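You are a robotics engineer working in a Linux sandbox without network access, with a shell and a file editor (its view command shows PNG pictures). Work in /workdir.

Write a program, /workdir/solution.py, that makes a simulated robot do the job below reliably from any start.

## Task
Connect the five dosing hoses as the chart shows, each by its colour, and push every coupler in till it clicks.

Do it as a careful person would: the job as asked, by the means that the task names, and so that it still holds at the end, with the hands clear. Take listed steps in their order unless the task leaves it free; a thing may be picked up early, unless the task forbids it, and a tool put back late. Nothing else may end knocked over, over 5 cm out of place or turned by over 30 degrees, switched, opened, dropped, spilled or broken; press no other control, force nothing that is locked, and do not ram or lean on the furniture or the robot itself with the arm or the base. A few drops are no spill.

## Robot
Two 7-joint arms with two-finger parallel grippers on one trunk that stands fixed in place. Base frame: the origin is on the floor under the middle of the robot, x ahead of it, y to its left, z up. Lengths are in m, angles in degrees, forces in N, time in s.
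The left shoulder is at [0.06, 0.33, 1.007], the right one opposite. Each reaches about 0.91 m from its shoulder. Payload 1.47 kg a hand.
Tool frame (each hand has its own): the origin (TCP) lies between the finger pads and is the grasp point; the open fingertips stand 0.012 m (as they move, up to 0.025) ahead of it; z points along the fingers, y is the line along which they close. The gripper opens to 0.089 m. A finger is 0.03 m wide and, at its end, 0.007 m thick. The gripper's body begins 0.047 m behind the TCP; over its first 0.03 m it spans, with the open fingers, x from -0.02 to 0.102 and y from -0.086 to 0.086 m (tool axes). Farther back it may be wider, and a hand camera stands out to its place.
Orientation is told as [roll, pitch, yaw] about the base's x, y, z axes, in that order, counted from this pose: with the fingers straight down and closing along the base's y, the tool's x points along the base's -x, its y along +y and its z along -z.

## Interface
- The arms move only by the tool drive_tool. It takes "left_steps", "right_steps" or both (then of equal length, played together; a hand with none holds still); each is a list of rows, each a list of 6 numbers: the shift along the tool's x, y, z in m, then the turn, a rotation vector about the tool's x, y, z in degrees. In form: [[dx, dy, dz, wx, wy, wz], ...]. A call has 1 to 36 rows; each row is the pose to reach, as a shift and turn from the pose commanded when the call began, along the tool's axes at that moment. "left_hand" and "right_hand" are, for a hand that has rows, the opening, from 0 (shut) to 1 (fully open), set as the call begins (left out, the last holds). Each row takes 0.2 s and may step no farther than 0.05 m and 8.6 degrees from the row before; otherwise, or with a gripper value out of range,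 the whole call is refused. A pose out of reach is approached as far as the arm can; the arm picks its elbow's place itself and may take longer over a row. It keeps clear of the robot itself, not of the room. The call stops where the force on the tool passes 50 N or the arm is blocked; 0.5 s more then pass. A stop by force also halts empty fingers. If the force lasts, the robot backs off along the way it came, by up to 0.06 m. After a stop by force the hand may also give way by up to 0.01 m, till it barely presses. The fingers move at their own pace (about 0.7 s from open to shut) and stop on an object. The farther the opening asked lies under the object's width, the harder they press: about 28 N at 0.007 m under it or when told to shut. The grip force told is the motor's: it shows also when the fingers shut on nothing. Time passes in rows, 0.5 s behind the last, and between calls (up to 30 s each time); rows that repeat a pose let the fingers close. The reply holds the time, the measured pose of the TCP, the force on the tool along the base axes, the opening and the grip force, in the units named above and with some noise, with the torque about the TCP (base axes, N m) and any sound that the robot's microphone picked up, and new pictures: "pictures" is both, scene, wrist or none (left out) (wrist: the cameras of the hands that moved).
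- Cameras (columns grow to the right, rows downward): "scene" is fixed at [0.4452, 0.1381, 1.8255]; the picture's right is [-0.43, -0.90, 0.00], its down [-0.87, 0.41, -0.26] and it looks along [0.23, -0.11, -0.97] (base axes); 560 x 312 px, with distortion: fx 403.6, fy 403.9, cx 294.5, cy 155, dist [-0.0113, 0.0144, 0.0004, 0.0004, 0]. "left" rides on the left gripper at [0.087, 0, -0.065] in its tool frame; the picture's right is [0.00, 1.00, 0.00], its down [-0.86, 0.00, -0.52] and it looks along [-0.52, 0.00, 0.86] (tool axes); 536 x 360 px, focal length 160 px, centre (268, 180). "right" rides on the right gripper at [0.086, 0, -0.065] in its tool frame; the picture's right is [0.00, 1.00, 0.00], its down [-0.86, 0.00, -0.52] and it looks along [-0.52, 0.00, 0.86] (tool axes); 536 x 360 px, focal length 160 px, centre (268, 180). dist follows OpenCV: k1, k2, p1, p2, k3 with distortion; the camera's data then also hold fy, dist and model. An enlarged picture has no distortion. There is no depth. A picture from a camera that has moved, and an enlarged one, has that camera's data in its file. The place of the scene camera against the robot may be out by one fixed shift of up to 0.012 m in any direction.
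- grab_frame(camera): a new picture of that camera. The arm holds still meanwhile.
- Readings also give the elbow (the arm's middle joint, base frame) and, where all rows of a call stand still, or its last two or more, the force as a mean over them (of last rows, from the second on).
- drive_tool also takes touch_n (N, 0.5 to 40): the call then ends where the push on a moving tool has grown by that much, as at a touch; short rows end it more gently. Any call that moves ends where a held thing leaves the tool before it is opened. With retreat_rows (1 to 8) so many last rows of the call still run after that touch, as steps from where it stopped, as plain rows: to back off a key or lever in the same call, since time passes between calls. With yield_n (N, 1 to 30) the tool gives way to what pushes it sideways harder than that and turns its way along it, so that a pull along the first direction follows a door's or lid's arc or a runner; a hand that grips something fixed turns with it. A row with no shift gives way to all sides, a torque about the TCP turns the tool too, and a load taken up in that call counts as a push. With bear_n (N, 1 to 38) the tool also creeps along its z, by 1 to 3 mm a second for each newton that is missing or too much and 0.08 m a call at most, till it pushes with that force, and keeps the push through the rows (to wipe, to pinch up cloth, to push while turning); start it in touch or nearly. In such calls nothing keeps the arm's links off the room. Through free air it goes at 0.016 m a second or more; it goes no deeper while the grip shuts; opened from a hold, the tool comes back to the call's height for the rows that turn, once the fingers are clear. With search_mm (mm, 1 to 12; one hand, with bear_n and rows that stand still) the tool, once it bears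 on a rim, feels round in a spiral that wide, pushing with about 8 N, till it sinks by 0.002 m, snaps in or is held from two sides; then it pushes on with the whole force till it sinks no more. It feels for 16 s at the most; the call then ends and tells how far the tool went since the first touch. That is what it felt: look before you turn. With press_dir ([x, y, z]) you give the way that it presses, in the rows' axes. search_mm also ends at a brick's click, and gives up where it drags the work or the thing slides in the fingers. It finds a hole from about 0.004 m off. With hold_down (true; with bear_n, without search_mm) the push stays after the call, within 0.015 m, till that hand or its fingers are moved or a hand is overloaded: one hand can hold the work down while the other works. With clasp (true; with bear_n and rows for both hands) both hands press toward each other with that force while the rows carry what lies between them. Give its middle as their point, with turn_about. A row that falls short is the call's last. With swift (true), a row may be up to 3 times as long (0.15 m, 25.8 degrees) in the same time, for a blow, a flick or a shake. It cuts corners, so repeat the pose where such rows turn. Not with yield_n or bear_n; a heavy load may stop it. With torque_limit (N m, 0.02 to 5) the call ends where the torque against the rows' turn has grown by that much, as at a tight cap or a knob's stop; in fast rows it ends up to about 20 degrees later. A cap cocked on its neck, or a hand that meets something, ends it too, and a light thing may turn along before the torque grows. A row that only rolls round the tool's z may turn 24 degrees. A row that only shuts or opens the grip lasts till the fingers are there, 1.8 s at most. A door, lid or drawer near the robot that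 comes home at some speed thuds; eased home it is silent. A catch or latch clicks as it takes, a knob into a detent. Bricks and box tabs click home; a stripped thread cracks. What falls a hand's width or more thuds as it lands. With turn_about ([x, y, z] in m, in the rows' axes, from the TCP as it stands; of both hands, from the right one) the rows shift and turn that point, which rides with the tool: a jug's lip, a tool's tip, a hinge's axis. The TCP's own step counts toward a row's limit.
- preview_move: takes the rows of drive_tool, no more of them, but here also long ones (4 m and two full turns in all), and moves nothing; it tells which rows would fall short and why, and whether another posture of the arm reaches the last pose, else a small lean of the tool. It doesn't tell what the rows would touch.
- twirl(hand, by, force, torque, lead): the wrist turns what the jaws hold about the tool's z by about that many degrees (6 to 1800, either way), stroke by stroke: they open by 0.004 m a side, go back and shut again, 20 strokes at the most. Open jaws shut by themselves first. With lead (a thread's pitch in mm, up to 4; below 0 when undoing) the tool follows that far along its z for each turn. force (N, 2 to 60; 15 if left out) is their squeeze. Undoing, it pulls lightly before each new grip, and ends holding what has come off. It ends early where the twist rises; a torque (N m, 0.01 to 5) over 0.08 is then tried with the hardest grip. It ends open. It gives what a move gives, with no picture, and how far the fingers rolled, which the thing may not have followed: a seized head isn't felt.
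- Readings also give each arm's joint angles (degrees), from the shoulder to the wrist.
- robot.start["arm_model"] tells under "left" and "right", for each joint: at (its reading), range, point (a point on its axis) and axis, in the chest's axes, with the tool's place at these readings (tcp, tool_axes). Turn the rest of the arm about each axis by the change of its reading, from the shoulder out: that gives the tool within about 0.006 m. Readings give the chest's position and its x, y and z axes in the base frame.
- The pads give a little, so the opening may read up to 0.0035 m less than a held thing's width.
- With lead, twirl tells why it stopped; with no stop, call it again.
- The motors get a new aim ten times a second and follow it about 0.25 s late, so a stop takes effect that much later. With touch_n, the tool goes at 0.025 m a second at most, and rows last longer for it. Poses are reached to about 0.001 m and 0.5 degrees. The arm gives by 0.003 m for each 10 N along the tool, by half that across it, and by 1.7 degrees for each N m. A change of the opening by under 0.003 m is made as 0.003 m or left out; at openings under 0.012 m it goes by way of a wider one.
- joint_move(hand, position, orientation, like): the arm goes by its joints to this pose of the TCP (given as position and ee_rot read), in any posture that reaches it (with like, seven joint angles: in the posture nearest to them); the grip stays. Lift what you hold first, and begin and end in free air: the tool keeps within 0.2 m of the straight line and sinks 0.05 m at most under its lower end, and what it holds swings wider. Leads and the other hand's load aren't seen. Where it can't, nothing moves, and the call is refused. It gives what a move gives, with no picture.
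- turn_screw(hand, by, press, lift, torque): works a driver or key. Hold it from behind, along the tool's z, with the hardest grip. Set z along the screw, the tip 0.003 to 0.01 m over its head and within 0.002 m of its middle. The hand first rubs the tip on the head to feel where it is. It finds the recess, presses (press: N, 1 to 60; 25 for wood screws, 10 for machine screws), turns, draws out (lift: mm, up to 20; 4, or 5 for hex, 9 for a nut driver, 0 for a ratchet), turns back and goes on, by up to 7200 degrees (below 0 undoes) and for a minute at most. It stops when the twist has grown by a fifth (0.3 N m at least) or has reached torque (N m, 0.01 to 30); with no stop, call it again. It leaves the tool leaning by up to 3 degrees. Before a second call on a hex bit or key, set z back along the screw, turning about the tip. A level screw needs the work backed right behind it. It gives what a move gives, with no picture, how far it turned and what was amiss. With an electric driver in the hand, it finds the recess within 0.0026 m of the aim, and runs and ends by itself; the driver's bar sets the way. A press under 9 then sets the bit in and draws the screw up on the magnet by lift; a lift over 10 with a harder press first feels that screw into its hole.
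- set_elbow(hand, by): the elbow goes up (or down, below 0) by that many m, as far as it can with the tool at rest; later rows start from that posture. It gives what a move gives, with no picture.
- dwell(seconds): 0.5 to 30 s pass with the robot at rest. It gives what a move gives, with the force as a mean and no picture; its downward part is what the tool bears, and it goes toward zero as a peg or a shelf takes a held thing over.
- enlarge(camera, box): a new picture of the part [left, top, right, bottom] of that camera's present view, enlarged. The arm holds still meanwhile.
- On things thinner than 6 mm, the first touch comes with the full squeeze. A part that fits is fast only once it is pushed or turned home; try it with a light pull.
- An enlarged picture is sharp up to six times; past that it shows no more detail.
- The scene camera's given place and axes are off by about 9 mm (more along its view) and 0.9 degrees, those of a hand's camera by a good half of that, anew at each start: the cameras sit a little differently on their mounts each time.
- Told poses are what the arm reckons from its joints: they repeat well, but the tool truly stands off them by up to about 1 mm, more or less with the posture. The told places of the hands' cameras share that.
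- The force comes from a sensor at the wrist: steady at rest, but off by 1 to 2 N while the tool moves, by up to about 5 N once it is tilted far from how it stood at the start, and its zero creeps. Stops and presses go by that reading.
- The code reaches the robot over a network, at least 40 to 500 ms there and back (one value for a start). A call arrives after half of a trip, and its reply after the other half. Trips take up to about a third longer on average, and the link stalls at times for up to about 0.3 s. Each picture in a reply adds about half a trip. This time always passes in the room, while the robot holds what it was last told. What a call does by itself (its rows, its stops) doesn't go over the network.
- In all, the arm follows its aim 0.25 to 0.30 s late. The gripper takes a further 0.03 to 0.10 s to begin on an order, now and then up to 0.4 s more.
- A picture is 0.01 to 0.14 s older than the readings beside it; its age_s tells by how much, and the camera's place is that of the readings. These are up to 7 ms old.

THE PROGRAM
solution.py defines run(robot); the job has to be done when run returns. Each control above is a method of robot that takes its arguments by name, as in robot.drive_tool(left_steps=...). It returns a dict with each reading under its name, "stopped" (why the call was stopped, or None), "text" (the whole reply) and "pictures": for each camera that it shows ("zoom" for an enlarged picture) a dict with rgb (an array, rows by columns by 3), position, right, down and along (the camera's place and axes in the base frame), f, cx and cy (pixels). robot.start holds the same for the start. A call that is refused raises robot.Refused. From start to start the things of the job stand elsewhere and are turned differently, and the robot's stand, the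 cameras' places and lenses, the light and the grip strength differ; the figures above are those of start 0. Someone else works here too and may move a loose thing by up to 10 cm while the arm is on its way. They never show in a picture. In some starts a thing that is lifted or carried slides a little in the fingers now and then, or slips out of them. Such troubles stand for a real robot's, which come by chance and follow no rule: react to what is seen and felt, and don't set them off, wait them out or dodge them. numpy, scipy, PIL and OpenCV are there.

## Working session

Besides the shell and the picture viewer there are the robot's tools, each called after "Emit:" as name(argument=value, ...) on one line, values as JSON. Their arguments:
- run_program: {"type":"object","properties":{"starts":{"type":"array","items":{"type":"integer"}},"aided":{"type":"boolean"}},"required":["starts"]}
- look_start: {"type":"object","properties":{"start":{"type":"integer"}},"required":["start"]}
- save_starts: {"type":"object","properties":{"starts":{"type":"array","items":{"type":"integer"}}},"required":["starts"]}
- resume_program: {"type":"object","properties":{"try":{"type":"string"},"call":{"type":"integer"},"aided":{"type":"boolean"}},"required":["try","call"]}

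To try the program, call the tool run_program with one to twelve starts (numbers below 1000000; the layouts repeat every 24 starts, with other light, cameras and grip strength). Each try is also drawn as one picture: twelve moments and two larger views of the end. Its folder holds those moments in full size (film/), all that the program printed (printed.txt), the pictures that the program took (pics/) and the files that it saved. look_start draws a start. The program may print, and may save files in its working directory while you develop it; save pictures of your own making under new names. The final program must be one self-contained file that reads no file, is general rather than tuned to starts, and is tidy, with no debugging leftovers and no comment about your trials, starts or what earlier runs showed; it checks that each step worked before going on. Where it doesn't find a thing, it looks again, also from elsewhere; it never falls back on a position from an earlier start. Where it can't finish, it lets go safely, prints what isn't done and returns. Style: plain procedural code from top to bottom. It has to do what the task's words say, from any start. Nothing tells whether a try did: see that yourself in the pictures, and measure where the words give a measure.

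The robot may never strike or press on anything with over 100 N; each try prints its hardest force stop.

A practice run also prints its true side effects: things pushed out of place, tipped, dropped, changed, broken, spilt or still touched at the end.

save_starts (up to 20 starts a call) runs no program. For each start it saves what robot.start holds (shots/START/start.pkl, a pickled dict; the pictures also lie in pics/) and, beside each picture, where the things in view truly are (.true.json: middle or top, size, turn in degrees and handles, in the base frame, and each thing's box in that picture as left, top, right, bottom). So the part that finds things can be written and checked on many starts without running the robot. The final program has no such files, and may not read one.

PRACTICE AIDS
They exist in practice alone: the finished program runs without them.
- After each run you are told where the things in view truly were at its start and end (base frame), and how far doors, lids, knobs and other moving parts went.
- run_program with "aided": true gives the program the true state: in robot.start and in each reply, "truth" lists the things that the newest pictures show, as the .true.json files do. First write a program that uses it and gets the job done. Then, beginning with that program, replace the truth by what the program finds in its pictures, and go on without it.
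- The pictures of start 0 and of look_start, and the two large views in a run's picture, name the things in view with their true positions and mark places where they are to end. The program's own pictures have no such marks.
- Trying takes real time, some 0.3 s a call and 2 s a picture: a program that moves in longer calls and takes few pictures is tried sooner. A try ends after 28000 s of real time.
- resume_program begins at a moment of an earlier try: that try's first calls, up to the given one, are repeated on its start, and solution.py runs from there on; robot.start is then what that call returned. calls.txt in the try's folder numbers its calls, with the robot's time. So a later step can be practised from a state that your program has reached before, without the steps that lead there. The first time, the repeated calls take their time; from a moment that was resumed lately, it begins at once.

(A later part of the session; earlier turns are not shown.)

```bash
cd /workdir && cp solution.py dev/final_043.py && sed -n 520,1010p solution.py
```

```text
        if cap > 0.8 and can > 0.4 and score > best[0]:
            best = score, spot
    return best[1]


# ---------------------------------------------------------------- the chart

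def chart_headings(picture):
    """For the largest blue patches ahead, one of which heads the chart: the pixel under it and its width."""
    blue = colour_mask(picture, HUES['blue'])[:len(picture['rgb']) // 2].astype(np.uint8)
    patches = cv2.connectedComponentsWithStats(cv2.morphologyEx(blue, cv2.MORPH_CLOSE, np.ones((3, 3))))[2][1:]
    return [((left + width / 2, top + width / 2), width)
            for left, top, width, _, _ in sorted(patches, key=lambda stats: -stats[4])[:2] if width > 40]


def read_chart(picture):
    """For each colour its two sockets, counted from the left: the chart's lines as they leave the row of terminals."""
    labels = sum((k + 1) * colour_mask(picture, hues).astype(np.uint8) for k, hues in enumerate(HUES.values()))
    height, width = labels.shape
    votes = {}
    for slope in np.arange(-0.4, 0.4, 0.012):
        sheared = cv2.warpAffine(labels, np.array([[1, 0, 0], [-slope, 1, slope * width / 2]]), (width, height),
                                 flags=cv2.INTER_NEAREST)
        for row in sheared[np.all([(sheared == k + 1).any(1) for k in range(len(HUES))], 0)]:
            edges = np.flatnonzero(np.diff(row, prepend=0, append=0))
            strokes = [(row[a], (a + b) / 2) for a, b in zip(edges[:-1], edges[1:]) if row[a] and 2 <= b - a <= 12]
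            for k in range(len(strokes) - 9):
                colours, columns = zip(*strokes[k:k + 10])
                gaps = np.diff(columns)
                if all(colours.count(c) == 2 for c in colours) and gaps.max() < 2 * gaps.min():
                    votes[colours] = votes.get(colours, 0) + 1
    order = max(votes, key=votes.get, default=None)
    if order is None or votes[order] < max(4, 0.8 * sum(votes.values())):
        return None
    return {colour: [i for i, c in enumerate(order) if c == k + 1] for k, colour in enumerate(HUES)}


# ---------------------------------------------------------------- couplers

def ring(radius, along, count=6):
    angles = np.arange(count) * 2 * np.pi / count
    return np.column_stack([radius * np.cos(angles), radius * np.sin(angles), np.full(count, along)])


BODY = np.vstack([ring(radius, along) for along, radius in HEXAGON])
FERRULE = np.vstack([ring(0.005, BODY_BACK, 8), ring(0.0045, FERRULE_END, 8)])
NOSE = np.vstack([ring(0.0038, BODY_FRONT, 8), ring(0.0038, NOSE_END, 8)])
HOSE_STUB = np.vstack([ring(0.003, FERRULE_END, 8), ring(0.003, FERRULE_END - 0.016, 8)])


def axes_along(axis):
    """Axes for a coupler, the last toward its nose."""
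    across = unit(np.cross(Z + 1e-6 * X, axis))
    return np.column_stack([np.cross(across, axis), across, axis])


def coupler_patch(picture, centre, colour):
    view = patch(picture, centre)
    mask = cv2.morphologyEx(colour_mask(view, HUES[colour]).astype(np.uint8), cv2.MORPH_CLOSE, np.ones((3, 3)))
    inside, outside = (cv2.distanceTransform(m, cv2.DIST_L2, 5) for m in (mask, 1 - mask))
    depth = np.clip(inside - outside + 0.5 - mask, -30, 30) * view['grain']
    return dict(view, mask=mask > 0, depth=cv2.GaussianBlur(depth, (0, 0), 1))


def silhouette(view, centre, axes, parts):
    """An image of convex parts of a coupler, painted in the given order with the given values."""
    image = np.zeros(view['mask'].shape, np.uint8)
    for corners, value in parts:
        outline = cv2.convexHull(np.round(8 * project(view, centre + corners @ axes.T)).astype(np.int32))
        cv2.fillConvexPoly(image, outline, value, shift=3)
    return image


def likeness(view, centre, axes):
    """How well a coupler so placed explains the colour in and just around its outline, from 0 to 1."""
    parts = [(NOSE, 0), (BODY, 1), (FERRULE, 0), (HOSE_STUB, 1)]
    drawn = silhouette(view, centre, axes, parts if axes[:, 2] @ view['along'] > 0 else parts[::-1])
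    around = cv2.dilate(drawn, np.ones((15, 15), np.uint8)) > 0
    return (view['mask'] & (drawn > 0)).sum() / max(1, ((view['mask'] & around) | (drawn > 0)).sum())


def outline_points(view, centre, axes):
    """Points of the hexagon, in its own axes, that lie on its free outline."""
    hull = BODY[cv2.convexHull(project(view, centre + BODY @ axes.T).astype(np.float32), returnPoints=False)[:, 0]]
    points = np.vstack([np.linspace(a, b, 2 + int(np.linalg.norm(b - a) / 0.004))[:-1]
                        for a, b in zip(hull, np.roll(hull, -1, 0))])
    behind = axes[:, 2] @ view['along'] > 0
    cover = silhouette(view, centre, axes, [(FERRULE, 1), (HOSE_STUB, 1)] if behind else [(NOSE, 1), (HOSE_STUB, 1)])
    return points[sample(cv2.dilate(cover, np.ones((3, 3), np.uint8)), project(view, centre + points @ axes.T)) < 0.5]


def placed(centre, axes, **more):
    return dict(centre=centre, axes=axes, axis=axes[:, 2], **more)


def fit_outline(views, centre, axis):
    """Moves a coupler till its outline lies on the edge of its colour."""
    def moved(values):
        return centre + values[:3], Rot.from_rotvec(values[3:]).as_matrix() @ axes_along(axis)

    def misses(values):
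        place, turned = moved(values)
        edges = np.concatenate([sample(view['depth'], project(view, place + points @ turned.T))
                                for view, points in zip(views, outlines)]) / 0.0006
        return np.r_[np.sign(edges) * np.sqrt(np.log1p(edges ** 2)), values[:3] / 0.01, values[3:] / 0.7]

    def slopes(values):
        return np.column_stack([(misses(values + step) - misses(values - step)) / (2 * step.sum())
                                for step in np.diag([1e-4] * 3 + [6e-3] * 3)])

    values = np.zeros(6)
    for _ in range(3):
        outlines = [outline_points(view, *moved(values)) for view in views]
        values = least_squares(misses, values, slopes, x_scale=[0.001] * 3 + [0.06] * 3, max_nfev=8).x
    return placed(*moved(values), match=np.mean([likeness(view, *moved(values)) for view in views]))


@lru_cache
def edge_marks():
    """Points on the edges of a coupler, in its own axes, and the way the edge runs at each."""
    rims = [*BODY.reshape(4, 6, 3)[1:], *(ring(radius, along, 14) for along, radius in ROUND_RIMS)]
    lines = [*zip(BODY[:12], BODY[6:18]), *(line for rim in rims for line in zip(rim, np.roll(rim, 1, 0)))]
    marks = [(point, unit(b - a)) for a, b in lines
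             for point in np.linspace(a, b, 3 + 2 * int(np.linalg.norm(b - a) / 0.0028))[1::2]]
    return np.transpose(marks, (1, 0, 2))


def visible_marks(view, centre, axes):
    """The marks that the coupler itself does not hide."""
    points, ways = edge_marks()
    sights = points + np.geomspace(0.0005, 0.035, 14)[:, None, None] * unit((view['position'] - centre) @ axes - points)
    to_flats = np.abs(sights[..., :2] @ ring(CORNER_RADIUS / FLAT_RADIUS, 0, 12)[1:6:2, :2].T).max(-1)
    on_hexagon = (sights[..., 2] > BODY_BACK) & (sights[..., 2] < BODY_FRONT)
    outward = np.where(on_hexagon, to_flats, np.linalg.norm(sights[..., :2], axis=-1))
    seen = (outward > np.interp(sights[..., 2], *PROFILE.T) - 0.00005).all(0)
    return points[seen], ways[seen]


def edge_image(view):
    """For each pixel the direction of its edge as a tensor, faint edges made as strong as sharp ones."""
    image = np.log(cv2.GaussianBlur(view['rgb'].astype(np.float32), (0, 0), 1) + 25)
    across, down = (cv2.Sobel(image, -1, *way, scale=1 / 8) for way in ((1, 0), (0, 1)))
    tensor = np.dstack([(down * down).sum(2), -2 * (across * down).sum(2), (across * across).sum(2)])
    return tensor / (cv2.dilate(tensor[..., 0] + tensor[..., 2], np.ones((5, 5))) + 0.008 ** 2)[..., None]


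def edge_support(view, image, centres, axes):
    """For rows of like poses, how much of the coupler's edges lies on edges of the picture."""
    points, ways = visible_marks(view, centres.mean(0), axes.mean(0))
    points, ways = centres[:, None] + points @ axes.transpose(0, 2, 1), ways @ axes.transpose(0, 2, 1)
    pixels = project(view, points)
    dx, dy = np.moveaxis(project(view, points + view['grain'] * ways) - pixels, 2, 0)
    tensor, length = cv2.remap(image, pixels.astype(np.float32), None, cv2.INTER_LINEAR), np.hypot(dx, dy) + 1e-6
    along = tensor[..., 0] * dx * dx + tensor[..., 1] * dx * dy + tensor[..., 2] * dy * dy
    return (along / length - 0.15 * length).sum(1)


def fit_edges(pictures, colour, coupler, trust_axes, shifts, turns):
    """Moves a coupler till its edges lie on those in the pictures; shifts and turns tell how far it may well be off."""
    views = [patch(picture, coupler['centre'], 260, 0.0003) for picture in pictures]
    images = [edge_image(view) for view in views]
    stages = [[cv2.GaussianBlur(image, (0, 0), blur) for image in images] for blur in np.geomspace(1.5, 0.4, 8)]
    random, fits = np.random.default_rng(len(S['tried'])), []
    for roll in range(0, 60, 10):
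        values = random.normal(size=(2000, 7)) * random.choice([1, 1, 2], (2000, 1))
        for stage in stages:
            centres = coupler['centre'] + values[:, :3] * shifts @ trust_axes.T
            axes = (Rot.from_rotvec(values[:, 3:6] * turns @ trust_axes.T, degrees=True).as_matrix()
                    @ coupler['axes'] @ turn(Z, roll + 3 * values[:, 6]))
            merits = sum(edge_support(view, image, centres, axes) for view, image in zip(views, stage))
            merits = (merits - 0.1 * (values[:, :6] ** 2).sum(1)) / len(views)
            order = np.argsort(-merits)[:10]
            scatter = random.multivariate_normal(np.zeros(7), 0.3 * np.cov(values[order].T) + 0.003 * np.eye(7), 110)
            values = np.vstack([values[order], np.tile(values[order], (11, 1)) + scatter])
        top = order[:5]
        fits.append(placed(centres[top].mean(0), Rot.from_matrix(axes[top]).mean().as_matrix(), edges=merits.max()))
    best = max(fits, key=lambda fit: fit['edges'])
    views = [coupler_patch(picture, best['centre'], colour) for picture in pictures]
    return dict(best, match=np.mean([likeness(view, best['centre'], best['axes']) for view in views]))


def certainty(fit):
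    """How well edges and colour together bear a fit out: about 1.7 for a coupler in plain view, under 1 for none."""
    return fit['edges'] / 40 + fit['match']


def outline_fits(pictures, colour, centre):
    """Rough poses of a coupler of this colour near a point, from pictures taken at different places, the best first."""
    views = [coupler_patch(picture, centre, colour) for picture in pictures]
    steps = np.arange(150) + 0.5
    heights = 1 - 2 * steps / len(steps)
    ways = np.column_stack([*(np.sqrt(1 - heights ** 2) * [np.cos(2.4 * steps), np.sin(2.4 * steps)]), heights])
    scores = np.array([sum(likeness(view, centre + 0.003 * way, axes_along(way)) for view in views) for way in ways])
    first = ways[scores.argmax()]
    second = ways[np.where(angle_between(ways, first) > 50, scores, 0).argmax()]
    fits = [fit_outline(views, centre + 0.003 * way, way) for way in (first, second)]
    return sorted(fits, key=lambda fit: -fit['match'])


def measure_coupler(pictures, colour, centre):
    """The pose of a coupler of this colour near a point, from enlarged pictures."""
    rough = outline_fits(pictures, colour, centre)
    fits = [fit_edges(pictures, colour, fit, np.eye(3), [0.0008] * 3, [3.5] * 3) for fit in rough
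            if fit['match'] > max(0.5, rough[0]['match'] - 0.12)]
    return max(fits, key=lambda fit: fit['edges'], default=dict(rough[0], edges=0))


def thick_spots(picture, colour):
    """Pixels where this colour is thicker than a hose and thinner than a can, with half the thickness in pixels."""
    mask = cv2.resize(colour_mask(picture, HUES[colour]).astype(np.uint8), None, fx=2, fy=2)
    thickness = cv2.distanceTransform(cv2.morphologyEx(mask, cv2.MORPH_CLOSE, np.ones((3, 3))), cv2.DIST_L2, 5) / 2
    expected = FLAT_RADIUS * picture['f'] / (picture['position'][2] - S['foot'][2])
    smooth = cv2.GaussianBlur(thickness ** 2, (0, 0), 1.6 * expected)
    peaks = (smooth == cv2.dilate(smooth, np.ones((int(4 * expected),) * 2))) & (smooth > 0)
    peaks = np.argwhere(peaks & (thickness > 0.3 * expected) & (thickness < 3 * expected))
    return (peaks[:, ::-1] - 0.5) / 2, thickness[peaks[:, 0], peaks[:, 1]]


def could_be_loose(point):
    low, high = S['foot'] + TABLE
    return (np.all(point > low - [0.08, 0.06, 0.05]) and np.all(point < high + [-0.2, 0.02, 0.22])
            and box_distance(point, fixture_boxes()) > 0.002
            and all(np.linalg.norm(point - S['sockets'][i] - 0.016 * Z) > 0.014 for i in S['plugged']))


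def coupler_spots(pictures, colour, wanted):
    """Wanted places where pictures from at least two sides show a lump of this colour, the best seen first."""
    spots = [(k, ray, half / picture['f']) for k, picture in enumerate(pictures)
             for pixels, halves in [thick_spots(picture, colour)] for ray, half in zip(rays(picture, pixels), halves)]
    crossings = []
    for n, (k, ray, half) in enumerate(spots):
        for j, other, other_half in spots[:n]:
            if j != k and 12 < angle_between(ray, other) < 110:
                eye, other_eye = pictures[k]['position'], pictures[j]['position']
                depths = np.linalg.lstsq(np.column_stack([ray, -other]), other_eye - eye, rcond=None)[0]
                a, b, radii = eye + depths[0] * ray, other_eye + depths[1] * other, depths * [half, other_half]
                if np.linalg.norm(a - b) < 0.007 and 0.0048 < radii.min() and radii.max() < 0.014:
                    crossings.append((a + b) / 2)
    crossings = np.reshape([point for point in crossings if wanted(point)], (-1, 3))
    found = []
    while len(crossings):
        close = np.linalg.norm(crossings[:, None] - crossings, axis=2) < 0.01
        found.append(np.median(crossings[close[close.sum(1).argmax()]], 0))
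        crossings = crossings[np.linalg.norm(crossings - found[-1], axis=1) > 0.02]
    return found


def hose_places(pictures, colour, start):
    """Places where every picture shows a thin line of this colour, with its way from a start; the farthest first."""
    points = S['foot'] + lattice(*(np.arange(low, high, 0.004) for low, high in ((-0.2, 0.13), (-0.1, 0.95), (0, 0.3))))
    for picture in pictures:
        lines = cv2.morphologyEx(colour_mask(picture, HUES[colour]).astype(np.uint8), cv2.MORPH_TOPHAT, np.ones((9, 9)))
        points = points[sample(lines, project(picture, points)) > 0.3]
    points, places = points[box_distance(points, fixture_boxes()) > 0.004], []
    for point in points:
        near = points[np.linalg.norm(points - point, axis=1) < 0.02]
        if len(near) > 8 and all(np.linalg.norm(point - place['centre']) > 0.02 for place in places):
            _, spreads, (way, _, _) = np.linalg.svd(near - near.mean(0), full_matrices=False)
            if spreads[0] > max(2.5 * spreads[1], 0.009 * np.sqrt(len(near))):
                places.append(placed(near.mean(0), axes_along(way * np.copysign(1, way @ (point - start)))))
    return sorted(places, key=lambda place: -np.linalg.norm(place['centre'] - start))


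# ---------------------------------------------------------------- looking round

def survey_station():
    """Each hand looks at the sockets from several sides, till the row is found and its camera is checked against it."""
    pictures = []
    for hand in ('right', 'left'):
        use(hand)
        side = SIDE[hand]
        middle = S['foot'][1] + 0.57 if hand == 'left' else -0.2
        for shift in (0.0, 0.1, -0.1, None):
            if shift is None:
                raise RuntimeError('the sockets of the dosing station were not found')
            for x, y, z, pitch, roll in ((0.62, -0.06, 1.0, 0, -95), (0.62, -0.02, 1.0, 0, 85),
                                         (0.66, -0.03, 1.02, 25, 0), (0.6, -0.06, 0.96, 72, 0)):
                place = np.array([x, middle + side * (y + shift), z])
                travel(hand, place, facing(hand, place, pitch) @ turn(Z, -side * roll))
                pictures.append(wide_picture(hand, corrected=False))
            if locate_station(pictures):
                break
        if hand == 'right':
            survey_chart()
    return [remounted(picture, S['mount'][picture['hand']]) for picture in pictures]


def survey_chart():
    for y, back in ((0.32, 0.13), (0.42, 0.15), (0.2, 0.15), (0.32, 0.2)):
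        place = S['foot'] + [-back, y, 0.24]
        travel('right', place, facing('right', place, 72))
        picture = wide_picture('right')
        for pixel, width in chart_headings(picture):
            zoom = max(1, 0.8 * picture['rgb'].shape[1] / width)
            S['chart'] = read_chart(close_picture('right', picture['position'] + rays(picture, pixel), zoom))
            if S['chart']:
                return
    raise RuntimeError('the chart could not be read')


def survey_cans(indices):
    """Finds the sockets of these cans, each in two pictures that agree; returns the pictures."""
    use('left')
    pictures, seen = [], {index: [] for index in indices}
    for x, y in ((-0.1, 0.74), (-0.17, 0.72), (-0.12, 0.62), (-0.12, 0.84), (-0.21, 0.8), (-0.06, 0.7), (-0.06, 0.82)):
        place = S['foot'] + [x, y, 0.30]
        travel('left', place, facing('left', place, 25))
        pictures.append(wide_picture('left'))
        for index in list(seen):
            spot = can_socket(pictures[-1], index)
            if spot is None:
                continue
            seen[index].append(spot)
            alike = [other for other in seen[index] if np.linalg.norm(spot - other) < 0.004]
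            if len(alike) > 1:
                S['sockets'][index] = np.mean(alike, 0)
                del seen[index]
        if not seen:
            return pictures
    raise RuntimeError('the socket of a can was not found')


def lying_ends(pictures, colour):
    """The places of the couplers of a hose that lies on the table, from left to right."""
    level = S['foot'][2] + FLAT_RADIUS
    lying = coupler_spots(pictures, colour, lambda point: could_be_loose(point) and abs(point[2] - level) < 0.008)
    ends = lying[:1] + [spot for spot in lying if np.linalg.norm(spot - lying[0]) > 0.15][:1]
    return sorted(ends, key=lambda spot: -spot[1])


def survey_hoses(pictures):
    """Notes for each socket roughly where the coupler lies that belongs there, and the length of each hose."""
    for colour, pair in S['chart'].items():
        ends = lying_ends(pictures, colour)
        for y in (0.75, 0.4, 0.05):
            if len(ends) < 2:
                point = S['foot'] + [-0.07, y, 0.02]
                pictures = pictures + look_at(handier(point), point, TOP_VIEWS)[0]
                ends = lying_ends(pictures, colour)
        S['length'][colour] = np.linalg.norm(ends[0] - ends[1]) - 0.046 if len(ends) == 2 else 0.3
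        ends = ends or S['sockets'][pair] * [1, 1, 0] + [-0.1, 0, S['foot'][2]]
        S['guess'].update(zip(pair, (ends[0], ends[-1])))


def handier(*points):
    """The hand that has less far to reach."""
    def reach(hand):
        return np.linalg.norm(np.subtract(points, S['chest'] + S['arm_model'][hand]['point'][0]), axis=1).max()
    return min(SIDE, key=reach)


def vantage(hand, point, back, aside, up, pitch):
    """Takes the hand to a clear place in front of a point, from where its camera looks down at it."""
    start = np.array([min(point[0] - back, S['foot'][0] - 0.07), point[1] + aside, max(point[2], S['foot'][2]) + up])
    places = start + np.outer(np.arange(12), 0.02 * Z)
    frames = np.array([facing(hand, place, pitch) for place in places])
    good = (inverse(hand, places, frames)[1] < 0.6) & (np.min(hand_clearance(places, frames, PICK_GAP), 0) > 0.04)
    travel(hand, places[good.argmax()], frames[good.argmax()])


def look_at(hand, point, views):
    """Wide and enlarged pictures of a place from several sides."""
    use(hand)
    wide, close = [], []
    for view in views:
        vantage(hand, point, *view)
        wide.append(wide_picture(hand))
        close.append(close_picture(hand, point, 3.5))
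    return wide, close


def find_coupler(hand, colour, guess):
    """Looks for a loose coupler near a guess, then along the table; returns its pose and the wide pictures of it."""
    stations = [S['foot'] + [-0.07, y, 0.02] for y in np.arange(0.03, 0.9, 0.2)]
    stations.sort(key=lambda station: abs(station[1] - guess[1]))
    looks, aims, finds = [(hand, guess, FRONT_VIEWS), (hand, guess, TOP_VIEWS)], [guess], []
    while (looks or stations and not finds) and not any(sure > 1.35 for sure, _, _ in finds):
        hand, point, views = looks.pop(0) if looks else (handier(stations[0]), stations.pop(0), TOP_VIEWS)
        wide, close = look_at(hand, point, views)
        for spot in sorted(coupler_spots(wide, colour, could_be_loose), key=lambda p: np.linalg.norm(p - point))[:8]:
            near = np.linalg.norm(spot - point) < 0.08 and all(in_view(picture, spot, 60) for picture in close)
            coupler = measure_coupler(close, colour, spot) if near else outline_fits(wide, colour, spot)[0]
            if near and certainty(coupler) > 1.2 and could_be_loose(coupler['centre']):
                finds.append((certainty(coupler), settled(coupler), wide))
                if certainty(coupler) > 1.35:
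                    break
            if coupler['match'] > 0.55 and len(aims) < 6 and np.linalg.norm(spot - aims, axis=1).min() > 0.03:
                aims.append(spot)
                hand = hand if abs(spot[1] - point[1]) < 0.15 else handier(spot)
                looks[:0] = [(hand, spot, FRONT_VIEWS), (hand, spot, TOP_VIEWS)]
                break
    if not finds:
        raise RuntimeError('no loose %s coupler was found' % colour)
    return max(finds, key=lambda find: find[0])[1:]


def standing_coupler(pictures, colour, seat):
    """The pose of a coupler that enlarged pictures show upright in or just over its seat, or None."""
    coupler = placed(seat + 0.001 * Z, axes_along(-Z))
    coupler = fit_edges(pictures, colour, coupler, np.eye(3), [0.0008, 0.0008, 0.002], [1] * 3)
    return coupler if certainty(coupler) > 1.15 else None


def locate_end(colour, index):
    """The pose of the coupler for a socket, which may stand in it already, and wide pictures of it."""
    guess, socket = S['guess'][index], S['sockets'][index]
    if np.linalg.norm(guess - socket - BODY_FRONT * Z) < 0.004:
        wide, close = look_at(handier(socket), guess, FRONT_VIEWS)
        coupler = standing_coupler(close, colour, guess)
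        if coupler:
            return coupler, wide
    return find_coupler(handier(guess, socket), colour, guess)


def settled(coupler):
    """A coupler that is seen to lie on the table lies level, and on a flat of its hexagon at the lowest."""
    centre, lowest = coupler['centre'], S['foot'][2] + FLAT_RADIUS
    if abs(coupler['axis'][2]) > 0.1 or centre[2] > lowest + 0.002:
        return coupler
    levelling = Rot.align_vectors([unit(coupler['axis'] * [1, 1, 0])], [coupler['axis']])[0].as_matrix()
    return dict(coupler, **placed(np.r_[centre[:2], max(centre[2], lowest)], levelling @ coupler['axes']))


def inspect_sockets():
    """Looks at every plugged socket again and strikes off those whose coupler is gone or stands too high.

    A can may have been moved with its coupler, so there the socket must be seen to be empty."""
    for index, colour in sorted(S['plugged'].items(), reverse=True):
        socket = S['sockets'][index]
        seat = socket + BODY_FRONT * Z
        for views in LOW_VIEWS, FRONT_VIEWS:
            wide, close = look_at(handier(socket), socket, views)
            coupler = standing_coupler(close, colour, seat)
            if coupler and coupler['centre'][2] < seat[2] + 0.0027:
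                break
        else:
            if coupler or index >= len(CAN_HUES) or any(can_socket(picture, index) is not None for picture in wide):
                del S['plugged'][index]
                S['guess'][index] = seat


# ---------------------------------------------------------------- taking a coupler

def crowding(points, pictures, colour):
    """For rows of points, how many lie on a hose or coupler of another colour in every picture."""
    others = [np.any([colour_mask(picture, hues) for other, hues in HUES.items() if other != colour], 0)
              for picture in pictures]
    hits = [sample(np.float32(mask), project(picture, points)) for mask, picture in zip(others, pictures)]
    return np.min(hits, 0).sum(-1)


def grip_place(coupler, frames, depth):
    return coupler['centre'] - GRIP_OFFSET * coupler['axis'] - (FINGER_END - depth) * frames[..., 2]


def plan_grip(hand, coupler, pictures, colour, lean_costs):
    """This hand's best grip on a coupler or a place of a hose: tool axes, how far the fingertips pass it, a cost."""
    centre, axis = coupler['centre'], coupler['axis']
    sides = turn(axis, np.arange(0, 360, 5)) @ axes_along(axis)[:, 0]
    options = [(grip_frame(axis, side, lean), lean) for side in sides[sides[:, 2] > -0.25] for lean in lean_costs]
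    frames, leans = (np.array(column) for column in zip(*options))
    depths, rooms = np.full(len(frames), np.nan), np.zeros(len(frames))
    for depth in np.arange(0.009, -0.0025, -0.001):
        todo = np.flatnonzero(np.isnan(depths))
        places = grip_place(coupler, frames[todo], depth)
        table, things = hand_clearance(places, frames[todo], PICK_GAP)
        things = np.minimum(things, hand_clearance(places - 0.03 * frames[todo, :, 2], frames[todo], PICK_GAP)[1])
        fits = (table > 0.0002) & (things > 0.002)
        depths[todo[fits]], rooms[todo[fits]] = depth, things[fits]
    if np.isnan(depths).all():
        return dict(cost=np.inf)
    frames, leans, rooms, depths = (values[np.isfinite(depths)] for values in (frames, leans, rooms, depths))
    places = grip_place(coupler, frames, depths[:, None])
    joints, strain = inverse(hand, places, frames)
    strain = np.maximum(strain, inverse(hand, places - 0.05 * frames[:, :, 2], frames)[1])
    swept = lattice([-0.014, 0, 0.014], [-0.018, -0.012, 0.012, 0.018], [0.023, 0.018, 0.01, 0, -0.015, -0.03])
    in_way = crowding(places[:, None] + swept @ frames.transpose(0, 2, 1), pictures, colour)
    swing = np.array([swing_between(frame, grip_frame(-Z, -X, lean)) for frame, lean in zip(frames, leans)])
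    costs = (strain + [lean_costs[lean] for lean in leans] + 2.5 * (1 - depths / 0.009) ** 2
             + np.clip(1 - rooms / 0.008, 0, 1) + np.sqrt(0.5 * in_way) + swing / 250
             + 0.5 * (np.abs(joints[:, 5]) < 12) + np.clip(1 - forearm_clearance(hand, joints) / 0.015, 0, None) * 6)
    for place, frame in S['tried']:
        costs += (np.linalg.norm(place - centre) < 0.01) * (angle_between(frames[:, :, 2], frame[:, 2]) < 10)
    best = costs.argmin()
    return dict(hand=hand, frame=frames[best], depth=depths[best], cost=costs[best])


def best_grip(coupler, pictures, colour, lean_costs):
    grips = [plan_grip(hand, coupler, pictures, colour, leans) for hand, leans in lean_costs.items() if leans]
    return min(grips, key=lambda grip: grip['cost'], default=dict(cost=np.inf))
```

```bash
cd /workdir && sed -n 1010,1493p solution.py
```

```text
def seen_from(pose, coupler):
    place, frame = pose
    return placed(frame.T @ (coupler['centre'] - place), frame.T @ coupler['axes'])


def held_coupler(hand):
    """The held coupler's pose in the room."""
    (place, frame), held = tool_pose(hand), S['held'][hand]
    return placed(place + frame @ held['centre'], frame @ held['axes'])


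def fit_held(picture, colour, coupler, frame):
    """The pose of a coupler between the fingers, where it may have slid or tipped."""
    def fit(start):
        return fit_edges([picture], colour, start, frame, [0.002, 0.0008, 0.002], [1.2, 4, 2])
    fits = [fit(placed(coupler['centre'], turn(frame[:, 1], tip) @ coupler['axes'])) for tip in (0, -9, 9)]
    fits.append(fit(max(fits, key=lambda fit: fit['edges'])))
    return max(fits, key=lambda fit: fit['edges'])


def check_hold(hand, colour):
    """Feels that the coupler is still between the fingers and sees how it sits there."""
    if not 0.013 < S['now'][hand + '_finger_gap'] < 0.0205:
        raise RuntimeError('the %s coupler is not between the fingers' % colour)
    coupler, pose = held_coupler(hand), tool_pose(hand)
    coupler = fit_held(close_picture(hand, coupler['centre'], 4), colour, coupler, pose[1])
    if coupler['edges'] < 15 or coupler['match'] < 0.3:
        raise RuntimeError('the %s coupler does not sit in the fingers as it should' % colour)
    S['held'][hand] = seen_from(pose, coupler)


def fingers_short(held):
    """How far the fingers end short of the front of the hexagon."""
    return (held['centre'] - [-0.015, 0, FINGER_END]) @ held['axis'] + BODY_FRONT


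def well_held(held, depth):
    """Whether the fingers pass the coupler's axis by that much and leave its nose free to go all the way in."""
    passed = (FINGER_END * Z - held['centre']) @ np.cross(Y, held['axis'])
    return passed > depth and 0.0005 < fingers_short(held) < 0.02 and -0.09 < held['axis'][2] < 0.65


def approach(grip, coupler):
    hand, frame = grip['hand'], grip['frame']
    S['tried'].append((coupler['centre'], frame))
    use(hand)
    if abs(S['now'][hand + '_finger_gap'] - PICK_GAP) > 0.002:
        set_gap(hand, PICK_GAP)
    travel(hand, grip_place(coupler, frame, grip['depth']) - 0.05 * frame[:, 2], frame)


def shut_on(grip, coupler, least_depth, least_gap):
    """Feels the open fingers forward to both sides of a coupler or a hose, and shuts them."""
    hand, frame = grip['hand'], grip['frame']
    ready, place = tool_pose(hand)[0], grip_place(coupler, frame, grip['depth'])
    glide(hand, place - 0.022 * frame[:, 2], frame)
    glide(hand, place + 0.002 * frame[:, 2], frame, stride=0.003, touch_n=3)
    if grip['depth'] + (tool_pose(hand)[0] - place) @ frame[:, 2] < least_depth:
        glide(hand, ready)
        raise RuntimeError('the fingers met something beside it')
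    if not least_gap < set_gap(hand, 0) < 0.0205:
        let_go(hand)
        raise RuntimeError('the fingers missed it')


def take(grip, colour, coupler, least_depth):
    """Takes a coupler by its hexagon, after a last look at it."""
    hand = grip['hand']
    approach(grip, coupler)
    picture = close_picture(hand, coupler['centre'], 3)
    coupler = settled(fit_edges([picture], colour, coupler, np.eye(3), [0.001, 0.001, 0.0005], [1, 1, 1]))
    if certainty(coupler) < 1.15:
        raise RuntimeError('the %s coupler no longer lies where it was' % colour)
    shut_on(grip, coupler, least_depth, 0.014)
    S['held'][hand] = seen_from(tool_pose(hand), coupler)
    S['held'][hand]['centre'][1] = 0


def lift(hand, height):
    if glide(hand, tool_pose(hand)[0] + height * Z, stride=0.004, touch_n=20)['stopped']:
        raise RuntimeError('the coupler did not come up with the fingers')


def let_go(hand):
    set_gap(hand, RELEASE_GAP)
    S['held'].pop(hand, None)
    place, frame = tool_pose(hand)
    glide(hand, place - 0.04 * frame[:, 2] + 0.005 * Z, stride=0.02)


def lay_pose(hand, colour, pictures, axis, y, way, outward):
    """A clear spot of the table's front at or beyond that y, and the tool's pose to leave the coupler there."""
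    held, (low, high) = S['held'][hand], S['foot'][1] + LAYING_RANGE
    rest, y = S['foot'][2] + FLAT_RADIUS + (NOSE_END - FLAT_RADIUS) * abs(axis[2]), np.clip(y, low, high)
    spots = np.array([[S['foot'][0] - back, along, rest] for back in np.arange(0.075, 0.17, 0.005)
                      for along in np.unique(np.clip(y + way * np.arange(-0.04, 0.121, 0.02), low, high))])
    from_above = np.tile(grip_frame(axis, Z - 0.1 * X, 5), (len(spots), 1, 1))
    next_places = grip_place(dict(centre=spots, axis=axis), from_above, 0.005)
    next_room = hand_clearance(next_places, from_above, PICK_GAP)[1]
    around = lattice(np.arange(-0.024, 0.025, 0.004), np.arange(-0.024, 0.025, 0.004), [S['foot'][2] + 0.004 - rest])
    spot_costs = (np.abs(spots[:, 1] - y) / 0.05 + np.sqrt(crowding(spots[:, None] + around, pictures, colour))
                  + np.clip(1 - next_room / 0.008, 0, None) * 2 + 20 * outward * spots[:, 0])
    order = np.argsort(spot_costs)[:60]
    spots, spot_costs, options = spots[order], spot_costs[order], []
    for frame in turn(axis, np.arange(-90, 91, 10)) @ holding_frame(held, axis, 0.01 * X - Z):
        places, frames = spots - frame @ held['centre'], np.tile(frame, (len(spots), 1, 1))
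        raised = np.clip(0.028 - headroom(places, frames), 0, None)
        places[:, 2] += raised
        joints, strain = inverse(hand, places, frames)
        room = np.minimum(hand_clearance(places, frames, RELEASE_GAP)[1], forearm_clearance(hand, joints))
        costs = (spot_costs + strain + np.clip(1 - room / 0.008, 0, None) + 50 * (room < 0.002) + 60 * raised
                 + 2 * abs(frame[2, 1]) + swing_between(tool_pose(hand)[1], frame) / 100)
        options.append((costs.min(), spots[costs.argmin()], places[costs.argmin()], frame))
    return min(options, key=lambda option: option[0])[1:]


def put_down(hand, colour, index, pictures, draw):
    """Lays the held coupler down. A loose hose is drawn after it rather than pushed, a plugged one is left slack."""
    (taken, frame), centre, other = S['tried'][-1], held_coupler(hand)['centre'], sum(S['chart'][colour]) - index
    axis = frame @ S['held'][hand]['axis']
    if other in S['plugged']:
        way, y = np.sign(S['sockets'][other, 1] - taken[1]), taken[1]
    else:
        way = np.sign(taken[1] - S['guess'][other][1])
        axis, y = unit(axis * [1, 1, 0] + 0.3 * way * Y), centre[1] + draw * way
    spot, place, frame = lay_pose(hand, colour, pictures, axis, y, way, draw > 0.1)
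    glide(hand, tool_pose(hand)[0] + 0.7 * draw * Z - max(0, centre[0] - S['foot'][0] + 0.08) * X, stride=0.02)
    travel(hand, place + 0.03 * Z, frame, stray=0.04)
    glide(hand, place - 0.006 * Z, stride=0.003, touch_n=3)
    let_go(hand)
    S['guess'][index] = spot


def grip_on_bow(colour, start, guess):
    """A grip on a hose far from its plugged end, at a place not yet tried, and that place."""
    middle = np.array([S['foot'][0], (start[1] + guess[1]) / 2, S['foot'][2] + 0.12])
    pictures = look_at(handier(middle), middle, BOW_VIEWS)[0]
    for place in hose_places(pictures, colour, start):
        fresh = all(np.linalg.norm(place['centre'] - tried) > 0.015 for tried, _ in S['tried'])
        if fresh and 0.08 < np.linalg.norm(place['centre'] - start) < S['length'][colour]:
            grip = best_grip(place, pictures, colour, dict.fromkeys(SIDE, ANY_LEAN))
            if grip['cost'] < 2.5:
                return grip, place
    raise RuntimeError('no place to take the hose by was found')


def draw_out(colour, index):
    """Takes a half plugged hose by its bow, lifts the free end from where it is wedged or hidden, lays it in front."""
    start, length = S['sockets'][sum(S['chart'][colour]) - index] + 0.04 * Z, S['length'][colour]
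    grip, place = grip_on_bow(colour, start, S['guess'][index])
    hand, span, way = grip['hand'], np.linalg.norm(place['centre'] - start), unit(place['centre'] - start)
    spot = S['foot'] + [-0.12, np.clip(start[1] - S['foot'][1] + np.copysign(0.75 * length, way[1]), *LAYING_RANGE), 0]
    swing = Rot.align_vectors([unit((spot - start) * [1, 1, 0])], [unit(way * [1, 1, 0])])[0].as_matrix()
    raised, lowered = 0.9 * span * unit(way + 0.6 * Z), span * unit(spot + (length - span) / 2 * Z - start)
    approach(grip, place)
    shut_on(grip, place, 0.003, 0.0015)
    frame, behind = grip['frame'], tool_pose(hand)[0] - place['centre']
    raised, lowered = raised + behind, lowered + swing @ behind
    lowered[2] += max(0, 0.03 - headroom((start + lowered)[None], (swing @ frame)[None])[0])
    S['guess'][index] = spot
    try:
        for offset, axes in (raised, frame), (swing @ raised, swing @ frame), (lowered, swing @ frame):
            if glide(hand, start + offset, axes, stride=0.005, touch_n=6)['stopped']:
                break
    finally:
        let_go(hand)


# ---------------------------------------------------------------- plugging it in

def plug_frame(hand, socket, held):
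    """Tool axes that set a held coupler upright in a socket, from the front where the arm has room, and their cost."""
    headings = np.arange(-45, 46, 5.0)
    frames = turn(Z, headings) @ holding_frame(held, -Z, X)
    places = socket + BODY_FRONT * Z - frames @ held['centre']
    joints, strain = inverse(hand, places, frames)
    room = np.min(hand_clearance(places + 0.012 * Z, frames, RELEASE_GAP), 0)
    stretch = np.clip((80 - joints[:, 3]) / 12, 0, None) ** 2   # an arm with a straight elbow cannot push down
    costs = (strain + stretch + 0.4 * (headings / 45) ** 2 + np.clip(1 - room / 0.015, 0, None) * 3
             + np.clip(1 - forearm_clearance(hand, joints) / 0.03, 0, None) ** 2 * 8)
    return frames[costs.argmin()], costs.min()


def plugging_leans(hand, coupler, socket):
    """Leans of the fingers with which this hand could plug the coupler in, and what each costs.

    A coupler that its hose holds up tips back between the fingers as it is lifted."""
    tip = 5 if coupler['axis'][2] < -0.2 else 0
    costs = {}
    for lean in (3 + tip, 10, 16, 22, 28):
        axis = turn(Y, lean - tip) @ -X
        cost = plug_frame(hand, socket, dict(centre=GRIP_OFFSET * axis + 0.018 * Z, axis=axis))[1]
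        if cost < 4:
            costs[lean] = cost + abs(lean - tip - 10) / 30
    return costs


def carry(hand, index, upright, slant):
    """Takes the held coupler low along the front of the station, sets it nearly upright, and stops short of its socket.

    It slants toward its hose and toward the front, so that a free end swings out over the open table."""
    socket, held, start, now = S['sockets'][index], S['held'][hand], held_coupler(hand), tool_pose(hand)
    side = np.sign(start['centre'][1] - socket[1] - 0.2 * start['axis'][1])
    slanted = turn(unit([0.87 * np.sign(start['axis'][1]), -0.5, 0]), slant) @ upright
    height = NOSE_END + (0.022 if index < len(CAN_HUES) else 0.012)
    options = [(socket + [-back, aside * side, height], frame, 15 * (back - 0.05) + 0.8 * (aside < 0) + extra)
               for aside in (0.06, -0.06) for back in (0.05, 0.07) for frame, extra in ((slanted, 0), (upright, 1.5))]
    stops, frames, costs = (np.array(column) for column in zip(*options))
    joints, strain = inverse(hand, stops - frames @ held['centre'], frames)
    best = (costs + strain + np.clip(1 - arm_clearance(hand, joints, PICK_GAP) / 0.015, 0, None) * 3).argmin()
    stop, frame = stops[best], frames[best]
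    lane = np.array([np.clip(start['centre'][0], socket[0] - 0.13, socket[0] - 0.07), *stop[1:]])
    frames = np.array([between(now, (now[0], frame), share)[1] for share in (0.65, 0.5, 0.35, 0.8)])
    places = lane - frames @ held['centre']
    best = (inverse(hand, places, frames)[1] + [0, 0.2, 0.4, 0.4]).argmin()
    travel(hand, places[best], frames[best], stray=0.03)
    travel(hand, stop - frame @ held['centre'], frame, stray=0.02)
    if np.linalg.norm(S['now'][hand + '_ft_force']) > 12:
        raise RuntimeError('the hose is caught')


def sight_socket(hand, index):
    """The socket's place as seen from where the hand waits; None if its can has been moved, which is noted."""
    known, on_can = S['sockets'][index], index < len(CAN_HUES)
    picture = close_picture(hand, known, 2.5)
    ways = unit(rays(picture, socket_pixels(picture, known[2], known[:2] - 0.02, known[:2] + 0.02)[:, :2]))
    spots = picture['position'] + ways * (ways @ (known - picture['position']))[:, None]
    misses = np.linalg.norm(spots - known, axis=1)
    if np.any(misses < (0.004 if on_can else 0.008)):
        return spots[misses.argmin()]
    spot = can_socket(wide_picture(hand), index) if on_can else None
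    if spot is None or np.linalg.norm(spot - known) < 0.004:
        return known.copy()
    S['sockets'][index] = spot
    return None


def set_nose(hand, socket):
    """Brings the nose to the socket along the camera's line of sight, the one way in which its place is least sure.

    Returns the upward force that the wrist read just before the touch."""
    held = S['held'][hand]
    frame, tip = plug_frame(hand, socket, held)[0], held['centre'] + NOSE_END * held['axis']
    picture, pose = S['lens'][hand]
    sight = frame @ (tip - pose[1].T @ (picture['position'] - pose[0]))
    place, way = socket - frame @ tip, sight / -sight[2]
    glide(hand, place - 0.009 * way, frame, stride=0.02)
    if np.linalg.norm(tool_pose(hand)[0] - place + 0.009 * way) > 0.008:
        raise RuntimeError('the %s arm does not reach the socket' % hand)
    idle = S['now'][hand + '_ft_force'][2]
    glide(hand, place + 0.003 * way, frame, stride=0.0015, touch_n=2.5)
    return idle


def push(hand, force):
    """Pushes straight down till that force is reached."""
    glide(hand, tool_pose(hand)[0] - 0.052 * Z, stride=0.0015, touch_n=force)


def nose_depth(hand, socket):
    return socket[2] + NOSE_END - held_coupler(hand)['centre'][2]


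def find_hole(hand, socket, width):
    """Lets the nose down into the socket, feeling round for it if the nose stands on the rim."""
    rim = max(nose_depth(hand, socket), 0)
    push(hand, 7)
    if nose_depth(hand, socket) < rim + 0.0018:
        note(S['robot'].drive_tool(**{hand + '_steps': [[0.0] * 6] * 3}, bear_n=10, search_mm=width,
                                   press_dir=(tool_pose(hand)[1].T @ -Z).tolist()))


def grip_higher(hand, socket):
    """Opens the fingers, so that a coupler that binds rights itself, and makes good what they have slid and tipped."""
    set_gap(hand, 0.022)
    held, frame = S['held'][hand], plug_frame(hand, socket, S['held'][hand])[0]
    centre = held_coupler(hand)['centre'] + max(0.003, nose_depth(hand, socket) - 0.011) * Z
    glide(hand, centre - frame @ held['centre'], frame)
    if set_gap(hand, 0) < 0.013:
        raise RuntimeError('the coupler has fallen out of the socket')


def press_home(hand, socket):
    """Pushes a coupler whose nose is in the socket till it has clicked and is seated; true if it clicked.

    One that binds, or on which the fingers slide down to the rim, is pushed once more after its click."""
    if not S['clicked'] and nose_depth(hand, socket) < 0.003:
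        return False
    push(hand, 25)
    if S['clicked'] and nose_depth(hand, socket) < 0.012 + fingers_short(S['held'][hand]):
        return True
    for _ in range(2):
        off_centre = np.linalg.norm((held_coupler(hand)['centre'] - socket)[:2])
        if not S['clicked'] and nose_depth(hand, socket) > 0.007 and off_centre < 0.006:
            grip_higher(hand, socket)
            push(hand, 32)
    if S['clicked']:
        grip_higher(hand, socket)
        push(hand, 25)
    return S['clicked']


def holds(hand, idle):
    """Tries the coupler with a light pull, unless the hand pulls on it already."""
    start, pull = tool_pose(hand)[0], max(0.0, idle - S['now'][hand + '_ft_force'][2])
    if pull > 2.5:
        return True
    reply = glide(hand, start + 0.02 * Z, stride=0.001, touch_n=4 - pull)
    return bool(reply['stopped']) and tool_pose(hand)[0][2] - start[2] < 0.003


def back_out(hand, index):
    """Lets go; at a can, draws the hand straight out from under the bows, which its camera could hook as it turns."""
    let_go(hand)
    if index < len(CAN_HUES):
        place = tool_pose(hand)[0] + 0.02 * Z
        place[0] = min(place[0], S['sockets'][:, 0].min() - 0.07)
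        glide(hand, place, facing(hand, place, 65), stride=0.02)


def plug_in(hand, colour, index):
    for _ in range(3):
        frame, cost = plug_frame(hand, S['sockets'][index], S['held'][hand])
        if cost > 6:
            raise RuntimeError('the %s arm has no room at the socket with this grip' % hand)
        carry(hand, index, frame, 12 if len(open_sockets(colour)) == 2 else 0)
        socket = sight_socket(hand, index)
        if socket is not None:
            break
    else:
        raise RuntimeError('the can does not stay in its place')
    for width in (5, 7, 10):
        check_hold(hand, colour)
        if not well_held(S['held'][hand], -0.002):
            raise RuntimeError('the %s coupler has slid in the fingers' % colour)
        S['clicked'] = False
        idle = set_nose(hand, socket)
        find_hole(hand, socket, width)
        if press_home(hand, socket) and holds(hand, idle):
            S['plugged'][index] = colour
            S['sockets'][index, :2] = (socket[:2] + held_coupler(hand)['centre'][:2]) / 2
            return back_out(hand, index)
        lift(hand, max(0.002, nose_depth(hand, socket) + 0.012))
    raise RuntimeError('the %s coupler did not click in' % colour)


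# ---------------------------------------------------------------- the job

def open_sockets(colour):
    return [index for index in S['chart'][colour] if index not in S['plugged']]


def first_socket(colour):
    """The socket to begin with: the one for which the rest of the hose is drawn after, not pushed ahead."""
    def cost(index, other, side):
        rest = S['sockets'][index, 1] + side * 0.78 * S['length'][colour]
        low, high = S['foot'][1] + TABLE[:, 1]
        shove, overhang = max(0, side * (rest - S['guess'][other][1])), max(0, low + 0.05 - rest, rest - high + 0.05)
        return shove + 3 * overhang + 0.8 * max(0, S['guess'][index][0] - S['foot'][0] + 0.11)

    left, right = S['chart'][colour]
    return left if cost(left, right, -1) < cost(right, left, 1) else right


def choose_grip(colour, index, coupler, pictures, drawing):
    """A grip, and whether it serves to plug the coupler in. Each try at the same place is made in another way."""
    tries_here = sum(np.linalg.norm(place - coupler['centre']) < 0.006 for place in S['found']) % 3
    S['found'].append(coupler['centre'])
    if tries_here == 0 and not drawing:
        leans = {hand: plugging_leans(hand, coupler, S['sockets'][index]) for hand in SIDE}
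        grip = best_grip(coupler, pictures, colour, leans)
        if grip['cost'] < 6 and grip['depth'] > 0.0015:
            return grip, True
    grip = best_grip(coupler, pictures, colour, dict.fromkeys(SIDE, ANY_LEAN))
    if tries_here == 2 or grip['cost'] > 9:
        raise RuntimeError('the fingers have no room at the %s coupler' % colour)
    return grip, False


def bring_end(colour, index, coupler, pictures, grip, direct, drawing):
    """Takes a coupler and plugs it in; where it cannot be taken well, lays it where it can."""
    hand = grip['hand']
    take(grip, colour, coupler, 0.001 if direct else -0.004)
    try:
        lift(hand, 0.03)
        check_hold(hand, colour)
        if direct and well_held(S['held'][hand], 0.0005):
            plug_in(hand, colour, index)
        else:
            put_down(hand, colour, index, pictures, 0.15 if drawing else 0.02)
    except RuntimeError:
        if hand in S['held']:
            S['guess'][index] = below = np.r_[held_coupler(hand)['centre'][:2], S['foot'][2] + FLAT_RADIUS]
            empty = set_gap(hand, 0) < 0.0015
            put_down(hand, colour, index, pictures, 0.08)   # even then, as the hose may hang over a finger
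            if empty:
                S['guess'][index] = below
        raise
    finally:
        if hand in S['held']:
            let_go(hand)


def next_end(colour):
    """The socket whose coupler is to be taken, and whether that is to draw the other one out of a tight place."""
    free, stuck, S['stuck'] = open_sockets(colour), S['stuck'], None
    if len(free) == 1:
        if stuck in free:
            draw_out(colour, stuck)
        return free[0], False
    return (sum(free) - stuck, stuck not in S['drawn']) if stuck in free else (first_socket(colour), False)


def connect_end(colour):
    """One try at the next end of a hose."""
    pair, (index, drawing) = S['chart'][colour], next_end(colour)
    if index < len(CAN_HUES):
        survey_cans([index])
    S['stuck'] = index
    coupler, pictures = locate_end(colour, index)
    elsewhere = np.linalg.norm(coupler['centre'] - S['guess'][index]) > 0.12
    if elsewhere and len(open_sockets(colour)) == 2 and abs(coupler['axis'][1]) > 0.5:
        S['stuck'] = index = pair[int(coupler['axis'][1] < 0)]
    socket, other = S['sockets'][index], sum(pair) - index
    S['guess'][index] = coupler['centre']
    grip, direct = choose_grip(colour, index, coupler, pictures, drawing)
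    S['stuck'] = None
    bring_end(colour, index, coupler, pictures, grip, direct, drawing)
    if index in S['plugged']:
        way = unit((S['guess'][other] - socket) * [1, 1, 0])
        S['guess'][other] = np.r_[(socket + 0.8 * S['length'][colour] * way)[:2], S['foot'][2] + 0.02]
    elif drawing:
        S['drawn'].append(other)
        S['guess'][other] = S['guess'][other] + S['guess'][index] - coupler['centre']


def connect_hose(colour):
    for _ in range(9):
        if not open_sockets(colour):
            return
        try:
            connect_end(colour)
        except (RuntimeError, S['robot'].Refused) as trouble:
            print('%s hose: %s' % (colour, trouble))


def hose_order():
    """First the hose whose sockets lie closest together, as its free end swings over the others; then back to front."""
    colours = sorted(S['chart'], key=lambda colour: -sum(S['guess'][index][0] for index in S['chart'][colour]))
    first = min(colours, key=lambda colour: np.ptp(S['sockets'][S['chart'][colour], 1]))
    return sorted(colours, key=lambda colour: colour != first)


def begin(robot):
    S.clear()
    S.update(robot=robot, now=dict(robot.start), arm_model=robot.start['arm_model'], plugged={}, cast={}, lens={},
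             chest=np.array(robot.start['chest position']), sockets=np.full((10, 3), np.nan), held={}, guess={},
             length={}, tried=[], found=[], drawn=[], stuck=None, chart=None, clicked=False,
             mount={hand: np.zeros(6) for hand in SIDE})


def run(robot):
    begin(robot)
    try:
        pictures = survey_station()
        survey_hoses(pictures + survey_cans(range(len(CAN_HUES))))
        order = hose_order()
        for _ in range(3):
            for colour in order:
                connect_hose(colour)
            inspect_sockets()
            if len(S['plugged']) == len(S['sockets']):
                break
    except (RuntimeError, robot.Refused) as trouble:
        print('Stopped: %s' % trouble)
    for hand in SIDE:
        try:
            park(hand)
        except (RuntimeError, robot.Refused) as trouble:
            print('The %s hand was not drawn back: %s' % (hand, trouble))
    undone = [colour for colour in HUES if not S['chart'] or open_sockets(colour)]
    print('Not fully connected: %s.' % ', '.join(undone) if undone else 'All five hoses are connected.')
```

```bash
cd /workdir && cat > dev/t90.py <<'E'
import sys,glob
from PIL import Image, ImageDraw
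run=sys.argv[1]; n=int(sys.argv[2]) if len(sys.argv)>2 else 20
fs=sorted(glob.glob('runs/%s/pics/*_zoom.png'%run), key=lambda f:int(f.split('/')[-1].split('_')[0]))[-n:]
W,H=400,270
im=Image.new('RGB',(W*4,H*((len(fs)+3)//4)))
for k,f in enumerate(fs):
    a=Image.open(f).convert('RGB').resize((W,H)); ImageDraw.Draw(a).text((4,4),f.split('/')[-1],fill=(255,0,0))
    im.paste(a,((k%4)*W,(k//4)*H))
im.save('/tmp/insp_%s.png'%run)
E
for r in 043_start3009 043_start3011 043_start3006; do python3 dev/t90.py $r 20; done; ls /tmp/insp_*
```

```text
/tmp/insp_043_start3006.png
/tmp/insp_043_start3009.png
/tmp/insp_043_start3011.png
```

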